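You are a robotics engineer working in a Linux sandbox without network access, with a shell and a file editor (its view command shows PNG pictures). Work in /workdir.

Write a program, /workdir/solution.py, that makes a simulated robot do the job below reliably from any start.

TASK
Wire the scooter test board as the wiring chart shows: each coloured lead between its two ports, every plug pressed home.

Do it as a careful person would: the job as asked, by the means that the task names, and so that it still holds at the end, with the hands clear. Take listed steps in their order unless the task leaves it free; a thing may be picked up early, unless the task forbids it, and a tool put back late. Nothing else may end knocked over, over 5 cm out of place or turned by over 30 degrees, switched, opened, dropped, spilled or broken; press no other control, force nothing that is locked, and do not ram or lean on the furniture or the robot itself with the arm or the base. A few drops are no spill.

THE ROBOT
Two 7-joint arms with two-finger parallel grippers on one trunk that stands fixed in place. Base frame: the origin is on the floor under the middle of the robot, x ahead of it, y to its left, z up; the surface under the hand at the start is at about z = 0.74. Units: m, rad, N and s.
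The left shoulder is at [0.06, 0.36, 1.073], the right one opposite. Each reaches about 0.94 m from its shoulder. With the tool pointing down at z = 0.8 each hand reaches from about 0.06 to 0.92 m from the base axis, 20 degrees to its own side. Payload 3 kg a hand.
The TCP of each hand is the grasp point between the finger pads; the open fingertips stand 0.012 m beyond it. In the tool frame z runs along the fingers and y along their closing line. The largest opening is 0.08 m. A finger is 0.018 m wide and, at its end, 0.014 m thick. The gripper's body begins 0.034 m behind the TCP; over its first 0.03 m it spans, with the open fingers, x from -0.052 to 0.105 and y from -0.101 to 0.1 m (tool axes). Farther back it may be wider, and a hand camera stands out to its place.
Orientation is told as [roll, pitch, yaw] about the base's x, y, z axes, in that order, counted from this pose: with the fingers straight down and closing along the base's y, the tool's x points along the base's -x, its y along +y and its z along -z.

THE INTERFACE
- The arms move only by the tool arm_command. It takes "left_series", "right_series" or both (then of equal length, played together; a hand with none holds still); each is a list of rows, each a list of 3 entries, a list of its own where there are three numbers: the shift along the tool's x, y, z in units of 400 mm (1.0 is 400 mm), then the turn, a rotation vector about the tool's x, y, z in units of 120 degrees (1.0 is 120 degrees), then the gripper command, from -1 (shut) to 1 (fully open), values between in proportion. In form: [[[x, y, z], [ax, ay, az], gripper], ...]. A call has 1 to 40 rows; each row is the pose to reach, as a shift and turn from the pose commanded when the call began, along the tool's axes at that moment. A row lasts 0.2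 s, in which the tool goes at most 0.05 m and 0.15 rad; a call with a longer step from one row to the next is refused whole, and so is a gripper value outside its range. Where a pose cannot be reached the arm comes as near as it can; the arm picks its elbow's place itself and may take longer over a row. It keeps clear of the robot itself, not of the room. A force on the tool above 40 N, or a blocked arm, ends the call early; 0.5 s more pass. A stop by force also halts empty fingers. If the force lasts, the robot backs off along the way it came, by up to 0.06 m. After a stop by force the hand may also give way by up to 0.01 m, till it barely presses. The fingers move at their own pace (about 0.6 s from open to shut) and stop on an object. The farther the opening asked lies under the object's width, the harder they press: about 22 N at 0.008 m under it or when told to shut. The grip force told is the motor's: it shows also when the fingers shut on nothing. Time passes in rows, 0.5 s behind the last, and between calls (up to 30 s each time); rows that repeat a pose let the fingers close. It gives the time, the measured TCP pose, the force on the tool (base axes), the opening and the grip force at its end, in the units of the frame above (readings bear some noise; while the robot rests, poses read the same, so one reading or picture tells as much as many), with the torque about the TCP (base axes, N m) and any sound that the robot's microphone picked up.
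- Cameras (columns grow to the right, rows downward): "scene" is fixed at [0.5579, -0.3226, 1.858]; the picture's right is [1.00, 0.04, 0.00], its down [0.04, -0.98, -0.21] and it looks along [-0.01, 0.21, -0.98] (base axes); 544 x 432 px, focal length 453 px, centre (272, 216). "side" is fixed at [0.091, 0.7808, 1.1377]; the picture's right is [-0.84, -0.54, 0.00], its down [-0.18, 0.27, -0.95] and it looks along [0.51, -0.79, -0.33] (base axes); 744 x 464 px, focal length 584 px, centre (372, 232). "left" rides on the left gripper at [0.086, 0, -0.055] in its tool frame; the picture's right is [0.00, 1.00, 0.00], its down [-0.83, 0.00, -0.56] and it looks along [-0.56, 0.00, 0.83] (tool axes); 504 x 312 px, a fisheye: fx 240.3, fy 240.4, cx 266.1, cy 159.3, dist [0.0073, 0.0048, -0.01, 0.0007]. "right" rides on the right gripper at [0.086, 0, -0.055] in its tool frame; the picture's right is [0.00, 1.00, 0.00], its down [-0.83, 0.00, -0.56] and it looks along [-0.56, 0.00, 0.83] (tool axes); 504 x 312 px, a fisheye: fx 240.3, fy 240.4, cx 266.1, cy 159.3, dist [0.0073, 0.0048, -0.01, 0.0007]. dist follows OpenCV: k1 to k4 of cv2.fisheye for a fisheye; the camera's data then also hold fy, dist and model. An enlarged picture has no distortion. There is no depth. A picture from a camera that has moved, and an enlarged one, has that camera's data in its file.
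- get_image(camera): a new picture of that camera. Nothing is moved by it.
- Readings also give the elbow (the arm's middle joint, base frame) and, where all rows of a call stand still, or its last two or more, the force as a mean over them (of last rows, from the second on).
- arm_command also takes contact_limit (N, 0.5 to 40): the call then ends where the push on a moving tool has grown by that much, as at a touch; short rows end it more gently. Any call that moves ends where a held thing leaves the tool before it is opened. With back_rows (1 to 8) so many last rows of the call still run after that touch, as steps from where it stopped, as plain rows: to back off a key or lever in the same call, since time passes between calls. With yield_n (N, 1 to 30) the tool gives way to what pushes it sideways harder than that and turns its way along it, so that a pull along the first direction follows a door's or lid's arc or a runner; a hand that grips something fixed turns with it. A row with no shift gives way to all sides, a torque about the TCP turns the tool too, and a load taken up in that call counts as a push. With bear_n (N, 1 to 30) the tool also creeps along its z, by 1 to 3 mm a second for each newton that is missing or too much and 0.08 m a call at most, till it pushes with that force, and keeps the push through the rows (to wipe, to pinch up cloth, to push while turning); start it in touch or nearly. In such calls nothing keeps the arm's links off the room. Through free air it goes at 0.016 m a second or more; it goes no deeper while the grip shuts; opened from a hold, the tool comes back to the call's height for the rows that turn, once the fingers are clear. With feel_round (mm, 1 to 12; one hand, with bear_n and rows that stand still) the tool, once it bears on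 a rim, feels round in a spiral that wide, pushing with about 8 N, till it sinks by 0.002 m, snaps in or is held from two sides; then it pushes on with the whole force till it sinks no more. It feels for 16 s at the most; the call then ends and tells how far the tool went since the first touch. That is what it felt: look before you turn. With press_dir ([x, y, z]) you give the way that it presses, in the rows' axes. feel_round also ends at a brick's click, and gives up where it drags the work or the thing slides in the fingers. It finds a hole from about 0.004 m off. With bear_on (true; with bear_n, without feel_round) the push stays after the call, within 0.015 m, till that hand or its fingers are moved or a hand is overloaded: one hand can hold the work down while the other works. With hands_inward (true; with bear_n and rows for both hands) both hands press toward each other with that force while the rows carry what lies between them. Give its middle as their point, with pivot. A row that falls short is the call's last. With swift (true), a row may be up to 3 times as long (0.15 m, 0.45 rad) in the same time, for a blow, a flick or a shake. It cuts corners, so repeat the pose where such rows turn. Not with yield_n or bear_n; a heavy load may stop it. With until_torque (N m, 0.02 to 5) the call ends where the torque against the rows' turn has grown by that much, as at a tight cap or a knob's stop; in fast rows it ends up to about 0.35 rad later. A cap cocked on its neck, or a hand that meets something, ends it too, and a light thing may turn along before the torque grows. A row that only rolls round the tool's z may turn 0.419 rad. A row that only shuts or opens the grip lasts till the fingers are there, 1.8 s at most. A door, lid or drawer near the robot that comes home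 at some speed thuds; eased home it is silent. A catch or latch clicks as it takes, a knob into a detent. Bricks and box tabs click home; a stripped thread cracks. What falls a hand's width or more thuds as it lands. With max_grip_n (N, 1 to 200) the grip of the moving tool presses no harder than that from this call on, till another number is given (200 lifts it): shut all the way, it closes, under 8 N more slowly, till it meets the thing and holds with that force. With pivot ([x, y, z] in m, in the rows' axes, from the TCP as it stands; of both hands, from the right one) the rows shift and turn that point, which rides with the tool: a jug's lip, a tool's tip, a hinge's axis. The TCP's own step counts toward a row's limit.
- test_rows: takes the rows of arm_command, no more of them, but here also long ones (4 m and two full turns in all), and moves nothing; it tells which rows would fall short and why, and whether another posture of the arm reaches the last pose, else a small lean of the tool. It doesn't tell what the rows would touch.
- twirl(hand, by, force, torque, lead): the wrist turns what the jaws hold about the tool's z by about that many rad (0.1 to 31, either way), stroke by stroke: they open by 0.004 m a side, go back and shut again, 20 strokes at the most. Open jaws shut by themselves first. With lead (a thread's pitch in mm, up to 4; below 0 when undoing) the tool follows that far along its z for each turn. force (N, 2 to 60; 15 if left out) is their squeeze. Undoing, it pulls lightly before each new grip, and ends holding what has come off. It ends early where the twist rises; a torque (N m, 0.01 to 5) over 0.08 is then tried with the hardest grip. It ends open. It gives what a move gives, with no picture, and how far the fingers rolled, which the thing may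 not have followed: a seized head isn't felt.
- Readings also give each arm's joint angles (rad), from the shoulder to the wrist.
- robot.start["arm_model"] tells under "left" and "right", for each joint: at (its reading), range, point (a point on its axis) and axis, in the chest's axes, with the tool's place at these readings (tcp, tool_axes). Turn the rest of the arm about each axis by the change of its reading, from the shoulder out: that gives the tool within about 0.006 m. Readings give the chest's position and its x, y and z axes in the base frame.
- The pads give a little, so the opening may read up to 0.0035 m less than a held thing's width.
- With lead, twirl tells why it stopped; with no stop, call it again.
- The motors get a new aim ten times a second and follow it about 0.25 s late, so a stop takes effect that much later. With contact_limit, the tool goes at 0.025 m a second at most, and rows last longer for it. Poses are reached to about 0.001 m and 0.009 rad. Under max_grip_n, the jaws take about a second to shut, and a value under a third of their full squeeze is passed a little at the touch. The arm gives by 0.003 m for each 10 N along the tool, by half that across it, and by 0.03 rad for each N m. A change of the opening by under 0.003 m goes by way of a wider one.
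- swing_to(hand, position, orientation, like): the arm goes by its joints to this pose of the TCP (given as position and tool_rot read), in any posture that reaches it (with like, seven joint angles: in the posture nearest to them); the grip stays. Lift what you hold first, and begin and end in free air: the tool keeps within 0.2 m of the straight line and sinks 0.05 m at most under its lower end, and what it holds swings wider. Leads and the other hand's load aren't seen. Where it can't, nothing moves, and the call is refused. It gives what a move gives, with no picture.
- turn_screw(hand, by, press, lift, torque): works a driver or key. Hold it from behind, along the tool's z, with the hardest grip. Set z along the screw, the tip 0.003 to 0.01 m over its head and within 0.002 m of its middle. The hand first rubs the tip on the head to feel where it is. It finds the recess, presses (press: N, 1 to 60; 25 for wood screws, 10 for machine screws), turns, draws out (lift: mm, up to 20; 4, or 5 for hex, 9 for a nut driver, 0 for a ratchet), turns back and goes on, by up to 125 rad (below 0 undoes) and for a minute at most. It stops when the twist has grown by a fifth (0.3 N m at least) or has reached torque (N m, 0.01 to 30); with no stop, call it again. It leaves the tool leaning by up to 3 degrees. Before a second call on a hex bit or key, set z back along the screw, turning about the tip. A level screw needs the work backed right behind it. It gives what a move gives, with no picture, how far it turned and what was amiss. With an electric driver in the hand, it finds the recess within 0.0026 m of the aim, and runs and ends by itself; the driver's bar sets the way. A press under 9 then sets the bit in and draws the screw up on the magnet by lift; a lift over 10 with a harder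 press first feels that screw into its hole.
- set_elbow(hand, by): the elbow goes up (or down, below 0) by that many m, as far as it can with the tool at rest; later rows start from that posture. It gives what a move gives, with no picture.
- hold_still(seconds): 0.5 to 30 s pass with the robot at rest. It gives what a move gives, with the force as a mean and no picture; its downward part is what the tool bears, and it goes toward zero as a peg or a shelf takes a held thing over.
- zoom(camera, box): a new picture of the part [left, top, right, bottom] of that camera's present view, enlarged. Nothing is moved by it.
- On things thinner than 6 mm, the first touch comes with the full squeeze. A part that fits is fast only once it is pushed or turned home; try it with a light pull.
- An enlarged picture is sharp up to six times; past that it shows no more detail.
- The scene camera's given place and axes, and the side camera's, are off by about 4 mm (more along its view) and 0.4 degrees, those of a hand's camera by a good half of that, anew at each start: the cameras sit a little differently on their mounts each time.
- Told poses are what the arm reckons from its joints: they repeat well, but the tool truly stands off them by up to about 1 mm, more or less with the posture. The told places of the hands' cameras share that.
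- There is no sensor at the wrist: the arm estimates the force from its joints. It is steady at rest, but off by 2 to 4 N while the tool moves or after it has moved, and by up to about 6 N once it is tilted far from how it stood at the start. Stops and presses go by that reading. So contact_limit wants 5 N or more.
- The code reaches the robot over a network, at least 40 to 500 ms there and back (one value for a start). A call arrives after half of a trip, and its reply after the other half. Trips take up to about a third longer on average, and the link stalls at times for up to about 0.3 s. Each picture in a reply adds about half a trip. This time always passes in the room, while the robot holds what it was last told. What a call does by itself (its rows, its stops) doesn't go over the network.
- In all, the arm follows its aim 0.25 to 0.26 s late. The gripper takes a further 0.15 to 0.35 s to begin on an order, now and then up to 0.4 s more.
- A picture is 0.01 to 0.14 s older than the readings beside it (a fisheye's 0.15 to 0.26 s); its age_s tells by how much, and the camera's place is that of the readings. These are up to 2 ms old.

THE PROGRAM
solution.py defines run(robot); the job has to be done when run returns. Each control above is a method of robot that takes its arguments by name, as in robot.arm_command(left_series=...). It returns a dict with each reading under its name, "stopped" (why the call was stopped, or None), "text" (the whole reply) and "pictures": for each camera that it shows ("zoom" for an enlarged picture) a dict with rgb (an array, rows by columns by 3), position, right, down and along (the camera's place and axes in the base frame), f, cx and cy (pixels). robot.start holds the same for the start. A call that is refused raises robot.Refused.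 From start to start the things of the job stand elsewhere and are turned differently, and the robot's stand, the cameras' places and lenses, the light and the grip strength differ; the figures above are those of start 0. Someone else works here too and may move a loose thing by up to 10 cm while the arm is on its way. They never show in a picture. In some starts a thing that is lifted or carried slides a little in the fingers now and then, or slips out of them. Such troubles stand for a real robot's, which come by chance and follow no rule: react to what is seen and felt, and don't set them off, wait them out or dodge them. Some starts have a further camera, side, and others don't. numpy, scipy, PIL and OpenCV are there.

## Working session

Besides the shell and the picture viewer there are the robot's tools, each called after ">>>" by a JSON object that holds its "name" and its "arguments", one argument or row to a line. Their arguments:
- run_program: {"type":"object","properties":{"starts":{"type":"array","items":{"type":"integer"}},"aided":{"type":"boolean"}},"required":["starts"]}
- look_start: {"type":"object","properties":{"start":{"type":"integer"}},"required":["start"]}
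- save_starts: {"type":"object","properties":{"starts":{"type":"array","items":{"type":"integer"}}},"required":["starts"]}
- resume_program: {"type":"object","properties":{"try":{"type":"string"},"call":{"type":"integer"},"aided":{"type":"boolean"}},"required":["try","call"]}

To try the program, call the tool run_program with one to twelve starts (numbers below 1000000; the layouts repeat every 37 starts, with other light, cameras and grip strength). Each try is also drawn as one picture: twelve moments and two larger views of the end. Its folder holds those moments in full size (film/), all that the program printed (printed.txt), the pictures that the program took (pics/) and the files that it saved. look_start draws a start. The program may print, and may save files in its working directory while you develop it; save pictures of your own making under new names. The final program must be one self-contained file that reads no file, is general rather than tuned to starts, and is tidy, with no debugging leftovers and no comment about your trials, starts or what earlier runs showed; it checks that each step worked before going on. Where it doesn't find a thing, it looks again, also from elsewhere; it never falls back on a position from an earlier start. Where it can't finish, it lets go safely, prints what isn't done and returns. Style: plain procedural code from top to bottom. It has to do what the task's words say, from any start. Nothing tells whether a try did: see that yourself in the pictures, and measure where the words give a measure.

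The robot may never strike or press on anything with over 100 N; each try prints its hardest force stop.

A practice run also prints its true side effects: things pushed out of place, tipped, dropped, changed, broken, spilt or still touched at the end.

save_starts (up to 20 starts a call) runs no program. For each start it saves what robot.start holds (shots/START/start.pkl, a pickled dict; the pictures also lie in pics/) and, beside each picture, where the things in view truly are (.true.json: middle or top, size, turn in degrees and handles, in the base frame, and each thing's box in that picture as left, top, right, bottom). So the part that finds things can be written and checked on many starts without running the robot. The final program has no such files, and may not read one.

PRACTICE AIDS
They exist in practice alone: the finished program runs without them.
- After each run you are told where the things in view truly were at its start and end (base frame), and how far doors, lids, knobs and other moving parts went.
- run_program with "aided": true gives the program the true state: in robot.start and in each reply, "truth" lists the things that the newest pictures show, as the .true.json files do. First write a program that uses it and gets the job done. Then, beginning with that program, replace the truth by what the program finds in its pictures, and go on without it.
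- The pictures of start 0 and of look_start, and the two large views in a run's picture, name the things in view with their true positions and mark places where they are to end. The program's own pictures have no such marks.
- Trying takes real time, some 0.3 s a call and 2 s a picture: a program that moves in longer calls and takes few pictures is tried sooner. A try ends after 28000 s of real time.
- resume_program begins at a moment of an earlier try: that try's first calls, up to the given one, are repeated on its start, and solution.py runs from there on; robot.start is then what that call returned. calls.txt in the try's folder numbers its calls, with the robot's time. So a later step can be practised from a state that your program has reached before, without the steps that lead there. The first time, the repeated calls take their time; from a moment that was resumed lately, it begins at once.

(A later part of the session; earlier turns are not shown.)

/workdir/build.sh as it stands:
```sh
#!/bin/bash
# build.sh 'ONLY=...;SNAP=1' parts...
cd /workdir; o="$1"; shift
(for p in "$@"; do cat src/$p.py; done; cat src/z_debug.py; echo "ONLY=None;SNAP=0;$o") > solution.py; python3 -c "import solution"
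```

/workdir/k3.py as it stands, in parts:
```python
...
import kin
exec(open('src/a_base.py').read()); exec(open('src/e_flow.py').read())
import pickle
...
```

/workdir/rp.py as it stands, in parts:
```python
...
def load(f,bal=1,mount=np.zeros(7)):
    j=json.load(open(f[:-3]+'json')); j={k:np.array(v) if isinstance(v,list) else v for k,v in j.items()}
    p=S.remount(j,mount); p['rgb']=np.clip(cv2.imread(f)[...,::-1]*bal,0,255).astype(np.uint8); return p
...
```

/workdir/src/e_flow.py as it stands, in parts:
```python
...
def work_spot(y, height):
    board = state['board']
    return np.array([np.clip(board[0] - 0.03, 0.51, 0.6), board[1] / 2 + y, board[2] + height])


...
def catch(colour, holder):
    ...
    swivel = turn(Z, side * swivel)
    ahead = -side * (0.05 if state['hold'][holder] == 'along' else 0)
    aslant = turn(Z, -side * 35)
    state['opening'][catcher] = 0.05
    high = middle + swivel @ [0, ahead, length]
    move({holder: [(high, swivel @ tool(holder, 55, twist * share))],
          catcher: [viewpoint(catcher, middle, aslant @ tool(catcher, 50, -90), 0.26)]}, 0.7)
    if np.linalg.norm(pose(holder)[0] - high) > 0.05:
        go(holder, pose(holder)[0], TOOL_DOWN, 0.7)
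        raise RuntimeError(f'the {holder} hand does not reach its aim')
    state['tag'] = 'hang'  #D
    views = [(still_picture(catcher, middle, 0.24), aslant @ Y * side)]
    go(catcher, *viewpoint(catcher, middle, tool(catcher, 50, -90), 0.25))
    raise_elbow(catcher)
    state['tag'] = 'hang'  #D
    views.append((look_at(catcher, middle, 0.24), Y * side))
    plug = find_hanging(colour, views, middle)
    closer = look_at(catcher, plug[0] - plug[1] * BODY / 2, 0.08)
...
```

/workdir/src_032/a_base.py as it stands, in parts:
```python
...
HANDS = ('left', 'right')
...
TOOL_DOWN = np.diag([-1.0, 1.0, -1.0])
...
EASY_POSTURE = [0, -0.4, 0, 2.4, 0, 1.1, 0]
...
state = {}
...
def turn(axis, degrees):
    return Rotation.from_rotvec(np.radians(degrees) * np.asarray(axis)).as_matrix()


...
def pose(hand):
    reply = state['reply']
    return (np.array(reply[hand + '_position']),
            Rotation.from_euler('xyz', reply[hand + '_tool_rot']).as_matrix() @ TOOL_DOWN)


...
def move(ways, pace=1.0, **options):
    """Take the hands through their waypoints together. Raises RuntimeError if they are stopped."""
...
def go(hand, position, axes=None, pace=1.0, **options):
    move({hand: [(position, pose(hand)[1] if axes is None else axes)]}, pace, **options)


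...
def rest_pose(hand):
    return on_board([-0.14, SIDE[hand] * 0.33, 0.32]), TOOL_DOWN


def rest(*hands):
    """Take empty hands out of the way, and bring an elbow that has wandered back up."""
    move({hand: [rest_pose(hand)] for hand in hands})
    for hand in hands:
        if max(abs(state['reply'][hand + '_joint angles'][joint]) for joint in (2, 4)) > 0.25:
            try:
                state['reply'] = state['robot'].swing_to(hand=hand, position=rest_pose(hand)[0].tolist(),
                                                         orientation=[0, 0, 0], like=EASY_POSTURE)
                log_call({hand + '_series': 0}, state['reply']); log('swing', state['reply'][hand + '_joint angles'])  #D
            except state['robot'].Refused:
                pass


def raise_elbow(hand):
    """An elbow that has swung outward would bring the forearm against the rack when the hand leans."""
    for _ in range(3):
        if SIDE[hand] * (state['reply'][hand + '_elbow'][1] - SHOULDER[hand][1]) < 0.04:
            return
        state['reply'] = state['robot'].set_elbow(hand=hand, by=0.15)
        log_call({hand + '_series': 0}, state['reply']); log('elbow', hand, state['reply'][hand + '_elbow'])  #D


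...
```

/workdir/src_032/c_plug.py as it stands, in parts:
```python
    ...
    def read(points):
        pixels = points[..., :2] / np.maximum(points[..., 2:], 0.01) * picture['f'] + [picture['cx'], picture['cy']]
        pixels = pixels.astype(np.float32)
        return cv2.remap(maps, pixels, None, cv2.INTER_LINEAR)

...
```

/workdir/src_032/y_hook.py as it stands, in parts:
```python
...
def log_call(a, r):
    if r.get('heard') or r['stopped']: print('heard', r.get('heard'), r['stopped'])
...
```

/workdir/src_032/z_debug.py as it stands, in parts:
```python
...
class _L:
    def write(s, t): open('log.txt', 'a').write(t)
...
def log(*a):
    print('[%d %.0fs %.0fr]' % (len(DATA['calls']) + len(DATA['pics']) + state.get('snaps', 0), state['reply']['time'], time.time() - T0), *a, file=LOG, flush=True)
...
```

```bash
cd /workdir && sed -n '543,556p' runs/032_start7412/calls.txt | tr '\n' ';'; echo; python3 - <<'P'
p='src/a_base.py'; s=open(p).read()
old=s[s.index("def rest(*hands):"):s.index("def raise_elbow")]
new='''def unwind(hand, position):
    """Swing the arm by its joints into an easy posture, with the fingers down at this position."""
    try:
        state['reply'] = state['robot'].swing_to(hand=hand, position=position.tolist(), orientation=[0, 0, 0],
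                                                 like=EASY_POSTURE)
        log_call({hand + '_series': 0}, state['reply']); log('swing', state['reply'][hand + '_joint angles'])  #D
    except state['robot'].Refused:
        pass


def rest(*hands):
    """Take empty hands out of the way, and bring an elbow that has wandered back up."""
    move({hand: [rest_pose(hand)] for hand in hands})
    for hand in hands:
        if max(abs(state['reply'][hand + '_joint angles'][joint]) for joint in (2, 4)) > 0.25:
            unwind(hand, rest_pose(hand)[0])


'''
s=s.replace(old,new); open(p,'w').write(s)
p='src/e_flow.py'; s=open(p).read()
s=s.replace("        go(holder, pose(holder)[0], TOOL_DOWN, 0.7)\n","        unwind(holder, work_spot(side * 0.25, 0.45))\n"); open(p,'w').write(s)
P
./build.sh "ONLY=None;SNAP=1;CAP=6000" a_base b_board c_plug d_pick e_flow y_7412
```

```text
543 945.8 s zoom;544 950.9 s arm_command;545 952.5 s arm_command;546 956.1 s arm_command;547 957.5 s arm_command;548 958.5 s arm_command;549 960.1 s arm_command;550 961.1 s arm_command;551 961.9 s arm_command;552 965.9 s swing_to;553 968.3 s arm_command;554 968.8 s zoom;555 969.7 s zoom;556 970.8 s zoom;
```

>>> {"name": "resume_program", "arguments": {
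  "try": "032_start7412",
  "call": 483
}}

```text
start 7412: the program crashed; ended at 864 s after 33 calls; force stops 0; side effects: tb blue lead is still touched; picture: runs/034_start7412/film.png
truly, at the start (base frame, m): orange patch lead middle [0.612, 0.189, 0.743]; orange plug middle [0.464, 0.191, 0.746], turned -91.0 degrees; orange plug middle [0.759, 0.187, 0.746], turned -91.0 degrees; yellow patch lead middle [0.606, 0.234, 0.743]; yellow plug middle [0.458, 0.239, 0.746], turned -92.0 degrees; yellow plug middle [0.753, 0.23, 0.746], turned -92.0 degrees; purple patch lead middle [0.608, 0.282, 0.743]; purple plug middle [0.46, 0.283, 0.746], turned -90.0 degrees; purple plug middle [0.755, 0.281, 0.746], turned -90.0 degrees; brown patch lead middle [0.614, 0.315, 0.743]; brown plug middle [0.467, 0.315, 0.746], turned -90.0 degrees; brown plug middle [0.761, 0.315, 0.746], turned -90.0 degrees; black patch lead middle [0.626, 0.373, 0.743]; black plug middle [0.479, 0.377, 0.746], turned -91.0 degrees; black plug middle [0.773, 0.37, 0.746], turned -91.0 degrees; green patch lead middle [0.606, -0.326, 0.743]
truly, at the end (base frame, m): orange patch lead middle [0.643, -0.196, 0.811]; orange plug middle [0.602, -0.214, 0.777], turned -86.0 degrees; orange plug middle [0.602, -0.163, 0.777], turned -103.0 degrees; yellow patch lead middle [0.609, 0.099, 0.818]; yellow plug middle [0.548, 0.102, 0.777], turned -85.0 degrees; yellow plug middle [0.602, 0.11, 0.777], turned -102.0 degrees; purple patch lead middle [0.608, 0.283, 0.743]; purple plug middle [0.46, 0.283, 0.746], turned -90.0 degrees; purple plug middle [0.755, 0.282, 0.747], turned -90.0 degrees; brown patch lead middle [0.642, -0.014, 0.812]; brown plug middle [0.602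, -0.052, 0.777], turned -87.0 degrees; brown plug middle [0.602, 0.036, 0.777], turned -103.0 degrees; black patch lead middle [0.612, -0.18, 0.825]; black plug middle [0.548, -0.208, 0.777], turned -86.0 degrees; black plug middle [0.602, -0.126, 0.777], turned -103.0 degrees; green patch lead middle [0.609, -0.182, 0.821]
next_step: the right hand does not reach its aim
next_step: the right hand does not reach its aim
next_step: the right hand does not reach its aim
next_step: the right hand does not reach its aim
next_step: the right hand does not reach its aim
Traceback (most recent call last):
  File "solution.py", line 1590, in run
    _run(robot)
    ~~~~^^^^^^^
  File "solution.py", line 1548, in run
    wire('blue', W['blue'], False)
    ~~~~^^^^^^^^^^^^^^^^^^^^^^^^^^
  File "solution.py", line 1427, in wire
    attempt(put_aside, ports)
    ~~~~~~~^^^^^^^^^^^^^^^^^^
  File "solution.py", line 1596, in attempt
    return _attempt(step, *a)
  File "solution.py", line 1331, in attempt
    return step(*arguments) is not False
           ~~~~^^^^^^^^^^^^
  File "solution.py", line 1403, in put_aside
    lay_down(hand)
    ~~~~~~~~^^^^^^
  File "solution.py", line 985, in lay_down
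    picture = clutter_map(state['surveys'][AREAS[HANDS.index(hand)]], [])
                          ~~~~~~~~~~~~~~~~^^^^^^^^^^^^^^^^^^^^^^^^^^
KeyError: ('right', (0.02, -0.35, -0.024), 15)
```

```bash
cd /workdir && grep -a -c "swing" runs/034_start7412/log.txt; grep -a swing runs/034_start7412/log.txt | head -3; sed -n '484,492p' runs/034_start7412/calls.txt; cat >> src/y_7412.py <<'P'
def run(robot):
    state.update(robot=robot, reply=robot.start, seated={}, hold={h: None for h in HANDS}, opening={'left': 0.03, 'right': 0})
    def show(t): r = state['reply']; log(t, r['right_position'], r['right_tool_rot'], r['right_joint angles'], r['right_width'], r['stopped'])
    show('start')
    p, a = pose('right')
    for name, kw in (('spot', dict(position=[0.545, -0.285, 1.214], orientation=[0, 0, 0], like=EASY_POSTURE)),
                     ('here', dict(position=p.tolist(), orientation=[0, 0, 0], like=EASY_POSTURE)),
                     ('rest', dict(position=[0.435, -0.40, 1.084], orientation=[0, 0, 0], like=EASY_POSTURE)),
                     ('any', dict(position=p.tolist(), orientation=[0, 0, 0]))):
        try:
            state['reply'] = robot.swing_to(hand='right', **kw); show(name); break
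        except robot.Refused as e:
            log(name, 'refused', e)
    robot.get_image(camera='scene')
P
./build.sh "ONLY=None;SNAP=0;CAP=6000" a_base b_board c_plug d_pick e_flow y_7412
```

```text
0
484 837.7 s get_image
485 837.8 s get_image
486 839.3 s arm_command
487 839.4 s get_image
488 840.5 s arm_command
489 842.0 s arm_command
490 843.4 s arm_command
491 844.6 s arm_command
492 844.7 s get_image
```

>>> {"name": "resume_program", "arguments": {
  "try": "032_start7412",
  "call": 483
}}

```text
start 7412: the program ran to its end; ended at 838 s after 5 calls; force stops 0; side effects: tb blue lead is still touched; picture: runs/035_start7412/film.png
truly, at the start (base frame, m): orange patch lead middle [0.612, 0.189, 0.743]; orange plug middle [0.464, 0.191, 0.746], turned -91.0 degrees; orange plug middle [0.759, 0.187, 0.746], turned -91.0 degrees; yellow patch lead middle [0.606, 0.234, 0.743]; yellow plug middle [0.458, 0.239, 0.746], turned -92.0 degrees; yellow plug middle [0.753, 0.23, 0.746], turned -92.0 degrees; purple patch lead middle [0.608, 0.282, 0.743]; purple plug middle [0.46, 0.283, 0.746], turned -90.0 degrees; purple plug middle [0.755, 0.281, 0.746], turned -90.0 degrees; brown patch lead middle [0.614, 0.315, 0.743]; brown plug middle [0.467, 0.315, 0.746], turned -90.0 degrees; brown plug middle [0.761, 0.315, 0.746], turned -90.0 degrees; black patch lead middle [0.626, 0.373, 0.743]; black plug middle [0.479, 0.377, 0.746], turned -91.0 degrees; black plug middle [0.773, 0.37, 0.746], turned -91.0 degrees; green patch lead middle [0.606, -0.326, 0.743]
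truly, at the end (base frame, m): orange patch lead middle [0.643, -0.196, 0.811]; orange plug middle [0.602, -0.214, 0.777], turned -86.0 degrees; orange plug middle [0.602, -0.163, 0.777], turned -103.0 degrees; yellow patch lead middle [0.609, 0.099, 0.818]; yellow plug middle [0.548, 0.102, 0.777], turned -85.0 degrees; yellow plug middle [0.602, 0.11, 0.777], turned -102.0 degrees; purple patch lead middle [0.608, 0.283, 0.743]; purple plug middle [0.46, 0.283, 0.746], turned -90.0 degrees; purple plug middle [0.755, 0.282, 0.747], turned -90.0 degrees; brown patch lead middle [0.642, -0.014, 0.812]; brown plug middle [0.602, -0.052, 0.777], turned -87.0 degrees; brown plug middle [0.602, 0.036, 0.777], turned -103.0 degrees; black patch lead middle [0.612, -0.18, 0.825]; black plug middle [0.548, -0.208, 0.777], turned -86.0 degrees; black plug middle [0.602, -0.126, 0.777], turned -103.0 degrees; green patch lead middle [0.609, -0.182, 0.821]
```

```bash
cd /workdir && cut -c1-600 runs/035_start7412/log.txt
```

```text
[0 838s 10r] start [0.5837, -0.4181, 1.1138] [-0.119, -0.866, 0.155] [-1.353, -0.264, 0.901, 2.321, -1.759, -0.499, 1.538] 0.0022 None
[0 838s 10r] spot refused it found no way there; nothing moved
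[0 838s 11r] here refused it found no way there; nothing moved
[0 838s 11r] rest refused it found no way there; nothing moved
[0 838s 12r] any refused it found no way there; nothing moved
[0 838s 14r] real time 13.820667266845703
```

```bash
cd /workdir && cat > k4.py <<'P'
import pickle,glob,numpy as np, final as S
from scipy.spatial.transform import Rotation as R
from scipy.optimize import least_squares
d=pickle.load(open(sorted(glob.glob('shots/*/start.pkl'))[0],'rb')); m={k:np.array(v) for k,v in d['arm_model']['right'].items()}
def fk(q):
    p,A=m['tcp'].copy(),m['tool_axes'].T.copy()
    for i in range(6,-1,-1):
        r=R.from_rotvec(m['axis'][i]*(q[i]-m['at'][i])).as_matrix(); p=m['point'][i]+r@(p-m['point'][i]); A=r@A
    return p+[0,0,1.073],A
print(fk([-1.353, -0.264, 0.901, 2.321, -1.759, -0.499, 1.538]))
def ik(p,A):
    f=lambda v:(lambda pa:np.r_[(pa[0]-p)[[0,2]],0.3*(pa[1][:,2]-A[:,2])])(fk([0,v[0],0,v[1],0,v[2],0]))
    return least_squares(f,[0,2.2,0.8]).x
for z in (0.81,0.934,1.114,1.18):
    for x in (0.46,0.535,0.585,0.635,0.685,0.755):
        print('z',z,'x',x,' '.join('%5.2f'%ik(np.array([x,-0.36,z]),S.turn(S.Y,-t)@S.TOOL_DOWN)[2] for t in (0,10,20,30,40,50)))
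P
python3 k4.py; grep -a -h " grasp " runs/02[2-6]_*/log.txt | grep -v raised | awk '{k=($0 ~ /None \(/)?"cable":"plug"; c[k]++} END{for(i in c) print i,c[i]}'; grep -a -h " drag " runs/02[2-6]_*/log.txt | wc -l
```

```text
(array([ 0.58378401, -0.41755361,  1.11380078]), array([[-6.39908384e-01, -6.44515771e-02,  7.65745851e-01],
       [-1.00687347e-01,  9.94924247e-01, -4.04467688e-04],
       [-7.61834548e-01, -7.73582384e-02, -6.43144718e-01]]))
z 0.81 x 0.46  0.25 -0.03 -0.34 -0.66 -0.99 -1.30
z 0.81 x 0.535  0.36  0.08 -0.20 -0.50 -0.80 -1.09
z 0.81 x 0.585  0.43  0.16 -0.12 -0.40 -0.69 -0.97
z 0.81 x 0.635  0.52  0.25 -0.03 -0.31 -0.58 -0.85
z 0.81 x 0.685  0.61  0.34  0.06 -0.21 -0.48 -0.74
z 0.81 x 0.755  0.76  0.48  0.20 -0.07 -0.33 -0.58
z 0.934 x 0.46  0.64  0.40  0.14 -0.16 -0.50 -0.87
z 0.934 x 0.535  0.68  0.43  0.16 -0.13 -0.44 -0.76
z 0.934 x 0.585  0.72  0.46  0.20 -0.08 -0.38 -0.68
z 0.934 x 0.635  0.77  0.52  0.25 -0.03 -0.31 -0.60
z 0.934 x 0.685  0.84  0.58  0.31  0.04 -0.24 -0.52
z 0.934 x 0.755  0.97  0.69  0.42  0.14 -0.13 -0.40
z 1.114 x 0.46  1.18  0.98  0.77  0.55  0.31  0.03
z 1.114 x 0.535  1.16  0.94  0.71  0.46  0.20 -0.08
z 1.114 x 0.585  1.17  0.94  0.70  0.44  0.18 -0.11
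z 1.114 x 0.635  1.20  0.95  0.71  0.45  0.18 -0.10
z 1.114 x 0.685  1.25  0.99  0.73  0.47  0.20 -0.08
z 1.114 x 0.755  1.36  1.08  0.80  0.53  0.26 -0.02
z 1.18 x 0.46  1.35  1.16  0.96  0.74  0.51  0.26
z 1.18 x 0.535  1.33  1.11  0.89  0.65  0.40  0.13
z 1.18 x 0.585  1.33  1.11  0.87  0.63  0.37  0.10
z 1.18 x 0.635  1.36  1.12  0.87  0.62  0.36  0.08
z 1.18 x 0.685  1.41  1.15  0.90  0.63  0.37  0.09
z 1.18 x 0.755  1.55  1.24  0.96  0.69  0.41  0.14
plug 343
cable 53
31
```

```bash
cd /workdir; ls; cat final.sh build.sh; diff -r src src_032; cat src/d_pick.py
```

```text
L.sh
ba.py
ba0.pkl
boards.pkl
build.sh
bz.py
cal0.pkl
cal0.py
cal1.py
dd.py
dev
el.py
el2.py
el3.py
fin.py
final.py
final.sh
fm.py
gb.py
hs.py
hs2.py
hs3.py
i2.py
i3.pkl
i3.py
i4.py
i5.py
ins.py
insp.pkl
insp.py
insp31.pkl
insp32.pkl
k2.py
k3.py
k4.py
kin.py
last.sh
mont.py
o1.py
pics
pm.py
pv.py
rp.py
rp2.py
rp3.py
rs.py
runs
s221.pkl
sa.py
seq.py
sf.py
shots
sol_023.py
sol_026.py
sol_028.py
sol_031.py
sol_032.py
solution.py
sp.py
src
src_021
src_022
src_026
src_028
src_032
st.py
st2.py
start0
t_a.py
t_avg.py
t_b.py
t_c.py
t_cl.py
t_col.py
t_fit.py
t_h.py
t_h2.py
t_i.py
t_p.py
t_q.py
t_r.py
t_s.py
t_t.py
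t_w.py
t_wh.py
tp.sh
tq.sh
util.py
v
zp.py
#!/bin/bash
cd /workdir; cat src/{a_base,b_board,c_plug,d_pick,e_flow}.py | grep -v '#D$' > final.py
python3 - <<'P'
import ast,re,builtins,dis,types
s=open('final.py').read(); t=ast.parse(s)
import final
defs=[n.name for n in t.body if isinstance(n,ast.FunctionDef)]
cons=[x.id for n in t.body if isinstance(n,ast.Assign) for g in n.targets for x in ast.walk(g) if isinstance(x,ast.Name)]
imps=[a.asname or a.name for n in t.body if isinstance(n,(ast.Import,ast.ImportFrom)) for a in n.names]
used={x.id for x in ast.walk(t) if isinstance(x,ast.Name) and isinstance(x.ctx,ast.Load)}
print('unused',[n for n in defs+cons+imps if n not in used])
def walk(c):
    yield c
    for k in c.co_consts:
        if isinstance(k,types.CodeType): yield from walk(k)
print('undefined',{i.argval for c in walk(compile(s,'f','exec')) for i in dis.get_instructions(c) if i.opname=='LOAD_GLOBAL' and not hasattr(final,i.argval) and not hasattr(builtins,i.argval)})
for n in ast.walk(t):
    if isinstance(n,ast.FunctionDef):
        st={x.id for x in ast.walk(n) if isinstance(x,ast.Name) and isinstance(x.ctx,ast.Store)}|{a.arg for a in n.args.args}
        ld={x.id for x in ast.walk(n) if isinstance(x,ast.Name) and isinstance(x.ctx,ast.Load)}
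        if st-ld-{'_'}: print('unused local',n.name,st-ld-{'_'})
L=s.split('\n'); print(len(L),'lines; >120:',sum(len(l)>120 for l in L),'max',max(map(len,L)), 'triple blank' if '\n\n\n\n' in s else '')
print('keys',sorted(set(re.findall(r"state\['(\w+)'\]",s))))
P
#!/bin/bash
# build.sh 'ONLY=...;SNAP=1' parts...
cd /workdir; o="$1"; shift
(for p in "$@"; do cat src/$p.py; done; cat src/z_debug.py; echo "ONLY=None;SNAP=0;$o") > solution.py; python3 -c "import solution"
diff -r src/a_base.py src_032/a_base.py
219,228d218
< def unwind(hand, position):
<     """Swing the arm by its joints into an easy posture, with the fingers down at this position."""
<     try:
<         state['reply'] = state['robot'].swing_to(hand=hand, position=position.tolist(), orientation=[0, 0, 0],
<                                                  like=EASY_POSTURE)
<         log_call({hand + '_series': 0}, state['reply']); log('swing', state['reply'][hand + '_joint angles'])  #D
<     except state['robot'].Refused:
<         pass
< 
< 
234c224,229
<             unwind(hand, rest_pose(hand)[0])
---
>             try:
>                 state['reply'] = state['robot'].swing_to(hand=hand, position=rest_pose(hand)[0].tolist(),
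>                                                          orientation=[0, 0, 0], like=EASY_POSTURE)
>                 log_call({hand + '_series': 0}, state['reply']); log('swing', state['reply'][hand + '_joint angles'])  #D
>             except state['robot'].Refused:
>                 pass
diff -r src/e_flow.py src_032/e_flow.py
142,143c142
<     high = middle + swivel @ [0, ahead, length]
<     move({holder: [(high, swivel @ tool(holder, 55, twist * share))],
---
>     move({holder: [(middle + swivel @ [0, ahead, length], swivel @ tool(holder, 55, twist * share))],
145,147d143
<     if np.linalg.norm(pose(holder)[0] - high) > 0.05:
<         unwind(holder, work_spot(side * 0.25, 0.45))
<         raise RuntimeError(f'the {holder} hand does not reach its aim')
Only in src: y_7412.py


# ---------------------------------------------------------------- taking a lead off the table

# Where to look for a lead: the hand, the place in the board's frame and the hand's pitch.
AREAS = [('left', (0.02, 0.35, -BOARD_HEIGHT), 15), ('right', (0.02, -0.35, -BOARD_HEIGHT), 15),
         ('left', (0.09, 0.38, -BOARD_HEIGHT), 5), ('right', (0.09, -0.34, -BOARD_HEIGHT), 5)]


def survey(area):
    """Take a picture of an area from above."""
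    hand, place, pitch = area
    state['opening'][hand] = 0.08
    move({hand: [viewpoint(hand, on_board(place), turn(Y, pitch) @ TOOL_DOWN, 0.32)],
          OTHER[hand]: [rest_pose(OTHER[hand])]})
    state['tag'] = 'survey'  #D
    picture = state['surveys'][area] = without_fingers(look_at(hand, on_board(place), 0.42), hand)
    return picture


def spot_lying(area, colour, standing):
    """Likely plugs of this colour in the latest picture of an area, leaving out those off the table."""
    picture, middle = state['surveys'][area], on_board(area[1]) + Z * BODY_RADIUS
    spots = spot_plugs(picture, colour, standing[..., 2], middle, np.eye(3), 0.48, range(0, 180, 10))
    return [spot for spot in spots if np.all(np.abs(from_board(spot[1])[:2] - [0.045, 0.03]) < [0.225, 0.525])]


def onto_ground(picture, points, height):
    """Points moved along their lines of sight to that height over the board or, beside it, over the table."""
    pixels = project(picture, points)
    high, low = (on_level(picture, pixels, state['board'][2] - drop + height) for drop in (0, BOARD_HEIGHT))
    return np.where(over_board(high)[..., None], high, low)


def find_lead(colour):
    """Area after area in which the lead shows: the hand, its picture and map, and the plugs with their cables."""
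    def promise(area):
        if area not in state['surveys']:
            return 0
        spots = spot_lying(area, colour, standing_out(state['surveys'][area], colour))
        return spots[0][0] if spots else 0

    first = max(AREAS[:2], key=promise)
    for area in [first] + [a for a in AREAS if a != first]:
        hand, picture, ends = area[0], survey(area), []
        standing = standing_out(picture, colour)
        for _, point, axis in spot_lying(area, colour, standing)[:4]:
            point = onto_ground(picture, point, BODY_RADIUS)
            close = look_at(hand, point, 0.09)
            state['fit'] = 'spot'  #D
            fits = [fit_plug(colour, [close], (point + way * BODY / 2, way), np.cross(Z, way),
                             (0.003, 0.0015, 0.0002), (6, 4)) for way in (axis, -axis)]
            plug, score = max(fits, key=lambda fit: fit[1])
            cable, length = trace_cable(picture, standing, plug)
            log('spot', colour, '%.2f %.1f' % (score, length), len(cable), from_board(plug[0]))  #D
            likely = score + min(length, 12) / 40 > LYING_SCORE and length > 2
            if likely and has_colour(close, colour, plug[0] - plug[1] * BODY / 2):
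                ends.append((plug, close, onto_ground(picture, cable, 0.002)))
            if len(ends) == 2:
                break
        if ends:
            yield hand, picture, standing, ends


def cross_grasp(plug, approach, depth, angle):
    """The pose that holds a plug's front end across the fingers, its pin toward the camera."""
    shoulder, direction = plug
    axes = frame(approach - direction * (approach @ direction), direction) @ turn(Y, -angle)
    return shoulder - axes[:, 2] * depth, axes


def finger_points(opening):
    outline = ((0, FINGERTIP), (0.0145, FINGERTIP), (0.016, -0.005), (0.023, -0.014), (0.036, -0.03))
    return np.array([(x, side * (opening / 2 + y), z) for x in (-0.009, 0.009) for side in (-1, 1) for y, z in outline])


def lying_grasp(plug, angle):
    """A cross grasp from above, with the fingertips just clear of what the plug lies on."""
    position, axes = cross_grasp(plug, -Z, 0.008, angle)
    lowest = (position + finger_points(0) @ axes.T)[:, 2].min()
    return position + Z * max(-0.003, min(ground(plug[0]), state['board'][2]) + 0.0015 - lowest), axes


def clutter_map(picture, ends):
    """Where leads other than the one with these ends lie in the picture."""
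    grey = cv2.GaussianBlur(np.log(picture['rgb'].mean(2, dtype=np.float32) + 4), (0, 0), 0.9)
    coloured = np.max([standing_out(picture, colour)[..., 2] for colour in COLOURS], 0) > 0.55
    smooth = np.sqrt(cv2.blur(picture['rgb'], (3, 3)).astype(np.float32))
    outlined = cv2.morphologyEx(smooth, cv2.MORPH_GRADIENT, np.ones((9, 9)))
    dark = cv2.morphologyEx(grey, cv2.MORPH_BLACKHAT, np.ones((9, 9))) > 0.4
    clutter = ((coloured & (outlined.max(2) > 1.2)) | dark).astype(np.uint8)
    for (shoulder, direction), _, cable in ends:
        for points, radius in ((cable, 0.004), (shoulder + np.linspace(0.005, -0.03, 7)[:, None] * direction, 0.009)):
            pixels = project(picture, points).round().astype(int)
            sizes = 2 * radius * picture['f'] / ((points - picture['position']) @ picture['axes'][:, 2])
            for start, end, size in zip(pixels.tolist(), pixels[1:].tolist(), sizes):
                cv2.line(clutter, start, end, 0, max(1, round(size)))
    return dict(picture, clutter=cv2.GaussianBlur(clutter.astype(np.float32), (0, 0), 1))


def cluttered(picture, points):
    return sample_at(picture['clutter'], project(picture, points)[None]).mean()


def pose_cost(hand, position, axes, opening):
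    """How bad a pose for a grasp is: endless where the hand would hit something, high where it failed before."""
    points = position + np.vstack([HAND_POINTS, finger_points(opening)]) @ axes.T
    reach = np.linalg.norm((position - SHOULDER[hand])[:2])
    if np.any(points[:, 2] < ground(points)) or not 0.26 < reach < 0.78:
        return np.inf
    tries = sum(np.linalg.norm(position - tried) < 0.02 for tried in state['tried'])
    return 0.2 * abs(to_numbers(hand, position, axes)[5]) + 2 * tries + 20 * max(0, reach - 0.72)


def grasp_cost(picture, position, axes, opening):
    """The cost of the pose, and more where the fingers would meet other leads."""
    swept = grid(position + axes @ [-0.011, -opening / 2 - 0.014, 0.009],
                 axes[:, 0] * 0.002, axes[:, 1] * (opening + 0.028) / 29, 12, 30)
    return pose_cost(picture['hand'], position, axes, opening) + 40 * cluttered(picture, swept.reshape(-1, 3))


def plug_grasps(picture, plug):
    """Ways to take a lying plug across the fingers, with their costs."""
    for angle in (10, 3):
        position, axes = lying_grasp(plug, angle)
        yield (grasp_cost(picture, position, axes, PLUG_OPENING) + 0.04 * (10 - angle),
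               dict(position=position, axes=axes, opening=PLUG_OPENING, plug=plug, angle=angle))


def cable_grasps(picture, standing, plug, cable):
    """Ways to pinch the cable that leaves this plug, with their costs; where another runs along it, both might come."""
    for i in range(3, len(cable) - 3):
        onward = unit((cable[i + 2] - cable[i - 2]) * [1, 1, 0])
        behind, heading = (i + 1) * CABLE_STEP, np.arctan2(onward[1], onward[0])
        clearly = cable_score(picture, standing, cable[i - 2:i + 3], np.full(5, heading)).mean()
        can_drag = behind < 0.1 and plug[1][0] < -0.5 and cable[:i + 3, 2].max() < state['board'][2]
        beside = cable[max(0, i - 8):i + 9, None] + np.linspace(-0.009, 0.009, 13)[:, None] * np.cross(Z, onward)
        cost = (20 * max(0, min(behind, CABLE - behind) - 0.04) + 2 * (1 - clearly) + (0 if can_drag else 2.5)
                + 2 * (np.ptp(cable[max(0, i - 12):i + 12, 2]) > 0.01) + 60 * cluttered(picture, beside.reshape(-1, 3)))
        for way, skew in itertools.product((1, -1), (0, -20, 20, -40, 40)):
            position, axes = cable[i] + Z * (FINGERTIP - 0.0015), frame(-Z, turn(Z, skew) @ onward * way)
            opening = 0.013 + 0.0005 * abs(skew)
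            yield (cost + (skew / 35) ** 2 + grasp_cost(picture, position, axes, opening),
                   dict(position=position, axes=axes, opening=opening, point=cable[i], onward=onward,
                        end=plug if can_drag else None, square=frame(-Z, onward * way),
                        hang=(max(behind, CABLE - behind) + 0.03, -90 * way * np.sign(CABLE / 2 - behind))))


def in_all(views, name, points):
    """The least that a map of any of the views shows at the points."""
    rows = points.reshape(-1, points.shape[-2], 3)
    return np.min([sample_at(view[name], project(view, rows)) for view in views], 0).reshape(points.shape[:-1])


def board_views(colour, hand):
    """This hand's half of the board from four sides, with maps of the thin things of this colour."""
    aim, views = on_board([0, SIDE[hand] * 0.1, 0.02]), []
    state['opening'][hand] = 0.08
    rest(*HANDS)
    for lean, pitch in ((20, -8), (-15, -8), (-15, 20), (20, 20)):
        go(hand, *viewpoint(hand, aim, tool(hand, lean) @ turn(Y, pitch), 0.29))
        state['tag'] = 'board'  #D
        views.append(thin_things(without_fingers(look_at(hand, aim, 0.34), hand), colour))
    rest(hand)
    return views


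def thin_things(picture, colour):
    disc = cv2.getStructuringElement(cv2.MORPH_ELLIPSE, (11, 11))
    thin = cv2.morphologyEx(standing_out(picture, colour)[..., 2], cv2.MORPH_TOPHAT, disc)
    return dict(clutter_map(picture, []), thin=cv2.GaussianBlur(thin, (0, 0), 1))


def raised_grasps(views):
    """Ways to pinch a cable that lies over the plugs on the board, at the height where all views agree on it."""
    hand, opening = views[0]['hand'], 0.014
    level = grid(np.array([-0.12, SIDE[hand] * 0.1 - 0.15, 0]), X * 0.0015, Y * 0.0015, 160, 200)
    space = on_board(level + np.arange(0.002, 0.1, 0.002)[:, None, None, None] * Z)
    scores = in_all(views, 'thin', space)
    ways = np.array([turn(Z, heading) @ turn(Y, slope) @ X
                     for heading in range(0, 180, 10) for slope in range(-45, 46, 15)])
    fingers = np.array([(x, side * y, z) for side in (1, -1) for x in (-0.008, 0, 0.008)
                        for y in np.arange(0.006, 0.023, 0.002) for z in np.arange(-0.02, 0.013, 0.004)])
    for point in space[(scores > 0.3) & (scores == maximum_filter(scores, (11, 5, 5)))][:300]:
        along = in_all(views, 'thin', point + ways[:, None] * np.linspace(-0.009, 0.009, 9)[:, None]).mean(1)
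        way = ways[along.argmax()]
        position = np.r_[point[:2], max(point[2] + 0.001, min(ground(point), state['board'][2]) + FINGERTIP + 0.0005)]
        for sign in (1, -1):
            axes = frame(-Z, way * sign)
            clutter = in_all(views, 'clutter', position + fingers @ axes.T).mean()
            cost = (pose_cost(hand, position, axes, opening) + 30 * clutter
                    + 6 * (1 - along.max()) + 3 * way[2] ** 2 + 60 * max(0, state['board'][2] + 0.05 - point[2]))
            if along.max() > 0.37:
                yield cost, dict(position=position, axes=axes, opening=opening, point=point, onward=way,
                                 hang=(0.22, 90), hand=hand)


def cheapest(options):
    return min(options, key=lambda option: option[0], default=(np.inf, None))


def drag_targets(picture, pinch):
    """Poses in which the pinching hand could leave the plug pointing at the robot, with their costs."""
    shoulder, direction = pinch['end']
    heading = -state['board_axes'][:, 0]
    rotation = frame(Z, heading) @ frame(Z, direction).T
    _, y, z = from_board(shoulder)
    for ahead, aside in itertools.product(np.arange(-0.162, -0.07, 0.015), np.arange(-0.12, 0.121, 0.008)):
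        target = on_board([ahead, y + aside, z])
        position, axes = target + rotation @ (pinch['position'] - shoulder), rotation @ pinch['square']
        shift = position - pinch['position']
        twist = to_numbers(picture['hand'], position, axes)[5] - to_numbers(picture['hand'], position, pinch['axes'])[5]
        pointless = np.linalg.norm(target - shoulder) < 0.02
        if pointless or not 0.22 < abs(y + aside) < 0.47 or shift[0] > 0.005 or abs(twist) > 2:
            continue
        room = grid(target + heading * 0.02 - Y * 0.04, -heading * 0.003, Y * 0.002, 20, 41).reshape(-1, 3)
        cost = max(cheapest(plug_grasps(picture, (target + Y * miss, heading)))[0] for miss in (-0.012, 0.012))
        cost += 20 * cluttered(picture, room) + grasp_cost(picture, position, axes, 0.012) + 8 * np.linalg.norm(shift)
        yield cost, (position, axes)


def come_near(hand, grasp):
    """Bring the open fingers over the grasp, and take a picture of it."""
    position, axes = grasp['position'], grasp['axes']
    state['opening'][hand] = grasp['opening']
    x, y, z = from_board(position)
    move({hand: [(on_board([min(x, 0.1), np.clip(y, -0.35, 0.4), z + 0.16]), axes),
                 (position + Z * (0.1 if z > 0 else 0.06), axes)]})
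    return look_at(hand, position - Z * 0.008, 0.1)


def come_down(hand, position, axes, beyond):
    """Lower the fingers to the grasp, feeling for the table or anything in the way."""
    go(hand, position + Z * 0.03, axes, 0.6)
    go(hand, position + Z * 0.016, axes, 0.4)
    reply = push(hand, position - Z * beyond, 7, 0.008)
    log('down', '%.4f' % (pose(hand)[0][2] - position[2]), reply[hand + '_force'])  #D
    if pose(hand)[0][2] > position[2] + 0.0025:
        raise RuntimeError('the fingers met something on the way down')
    if reply['stopped']:
        go(hand, pose(hand)[0] + Z * 0.0005, axes)


def take_plug(colour, hand, grasp, earlier):
    """Look at the lying plug again from close by, and take it across the fingers."""
    close, raised = come_near(hand, grasp), grasp['position'][2] > state['board'][2]
    state['fit'] = 'table'  #D
    plug, score = fit_plug(colour, [earlier, close], grasp['plug'], np.cross(Z, grasp['plug'][1]),
                           (0.0015, 0.0015, 0.001), (3, 15 if raised else 6), 0.025 if raised else 0.006)
    if score < LYING_SCORE - 0.25 or not has_colour(close, colour, plug[0] - plug[1] * BODY / 2):
        raise RuntimeError('the plug is no longer where it was seen')
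    come_down(hand, *lying_grasp(plug, grasp['angle']), 0)
    close_on(hand, 'cross', plug)


def take_cable(colour, hand, grasp):
    """Look at the cable again from close by, and pinch it."""
    close = shrunk(come_near(hand, grasp), 0.35)
    onward = grasp['onward']
    shifts = np.arange(-0.012, 0.0121, 0.0005)[:, None] * unit(np.cross(Z, onward))
    points = (grasp['point'] + shifts[:, None] + np.linspace(-0.006, 0.006, 7)[:, None] * onward).reshape(-1, 3)
    headings = np.full(len(points), np.arctan2(onward[1], onward[0]))
    scores = cable_score(close, standing_out(close, colour), points, headings)
    scores = np.convolve(scores.reshape(-1, 7).mean(1), np.ones(5) / 5, 'same') - 12 * np.linalg.norm(shifts, axis=1)
    log('cable', colour, '%.2f' % scores.max(), shifts[scores.argmax()])  #D
    if scores.max() < 0.2:
        raise RuntimeError('the cable is no longer where it was seen')
    come_down(hand, grasp['position'] + shifts[scores.argmax()], grasp['axes'], 0.0005 * (1 + state['mishaps']))
    close_on(hand, 'cable')
    state['hang'][hand] = grasp['hang']


def drag(hand, position, axes):
    """Carry the pinched end of a lead low over the table, and leave it there."""
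    start, start_axes = pose(hand)
    move({hand: [(start + Z * 0.045, start_axes), (position + Z * 0.045 - X * 0.015, axes),
                 (position + Z * 0.002, axes)]}, 0.35)
    let_go(hand, 0.016)
    go(hand, position + Z * 0.08, axes, 0.6)


def lift(hand):
    """Raise the lead until it hangs free; where there is room the hand tips, so that a pinched cable gets no kink."""
    position, axes = pose(hand)
    x, y, _ = from_board(position)
    y = np.clip(y, -0.35, 0.4)
    trails_to_robot = axes[0, 0] * state['hang'][hand][1] > 45
    tipped = turn(Y, -50) @ axes if state['hold'][hand] == 'cable' and trails_to_robot else axes
    move({hand: [(position + Z * 0.06, axes), (on_board([np.clip(x, -0.06, 0.08), y, 0.17]), tipped),
                 (on_board([0.01, y, 0.35]), tipped)]}, 0.7)


def lay_down(hand):
    """Lay the lead that hangs from this hand on a free strip of the table."""
    picture = clutter_map(state['surveys'][AREAS[HANDS.index(hand)]], [])
    strip = grid(np.array([-0.15, -0.03, -BOARD_HEIGHT]), X * 0.004, Y * 0.002, 60, 31).reshape(-1, 3)
    y = min(SIDE[hand] * np.arange(0.29, 0.385, 0.01), key=lambda y: cluttered(picture, on_board(strip + Y * y)))
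    move({hand: [(on_board([0.02, y, 0.38]), TOOL_DOWN)], OTHER[hand]: [rest_pose(OTHER[hand])]}, 0.7)
    move({hand: [(on_board([x, y, z]), TOOL_DOWN) for x, z in ((0.13, 0.29), (0.02, 0.12), (-0.11, 0.012))]}, 0.5)
    let_go(hand, 0.04)
    go(hand, on_board([-0.14, y, 0.2]), TOOL_DOWN, 0.7)


def pick_off_board(colour):
    """Lift a lead that has come to lie on the board by its cable."""
    cost, grasp = cheapest(option for hand in HANDS for option in raised_grasps(board_views(colour, hand)))
    if cost > 12:
        state['mishaps'] += 2
        raise RuntimeError('the lead is not to be seen where it can be taken')
    log('grasp raised', colour, grasp['hand'], '%.2f' % cost, from_board(grasp['point']), grasp['onward'])  #D
    state['tried'].append(grasp['position'])
    take_cable(colour, grasp['hand'], grasp)
    lift(grasp['hand'])


def pick_up(colour, may_wait):
    """Lift the lead by a plug, or make room for that first. False if it had better wait for its neighbours to go."""
    for hand, picture, standing, ends in find_lead(colour):
        picture = clutter_map(picture, ends)
        cost, grasp = cheapest(option for plug, _, _ in ends for option in plug_grasps(picture, plug))
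        log('plug cost', '%.2f' % cost)  #D
        if cost > EASY_GRASP:
            on_top = any(over_board(cable).any() for _, _, cable in ends)
            if on_top and state['mishaps'] % 2:
                return pick_off_board(colour)
            pinch_cost, pinch = cheapest(option for plug, _, cable in ends
                                         for option in cable_grasps(picture, standing, plug, cable))
            log('pinch cost', '%.2f' % pinch_cost)  #D
            if may_wait and pinch_cost > EASY_GRASP and not (state['mishaps'] and on_top):
                return False
            if pinch_cost + EASY_GRASP < cost:
                cost, grasp = pinch_cost, pinch
        if cost < np.inf and (cost < EASY_GRASP or not over_board(grasp['position'])):
            break
    else:
        return pick_off_board(colour)
    log('grasp', colour, hand, '%.2f' % cost, from_board(grasp['position']), grasp.get('angle'), grasp.get('hang'), grasp['opening'])  #D
    cost, target = cheapest(drag_targets(picture, grasp) if grasp.get('end') and state['drags'] < 3 else [])
    state['tried'].append(grasp['position'])
    if 'plug' in grasp:
        take_plug(colour, hand, grasp, next(close for plug, close, _ in ends if plug is grasp['plug']))
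    else:
        take_cable(colour, hand, grasp)
    if cost < np.inf:
        log('drag', '%.2f' % cost, from_board(target[0]))  #D
        state['drags'] += 1
        drag(hand, *target)
    else:
        lift(hand)
    return True
```

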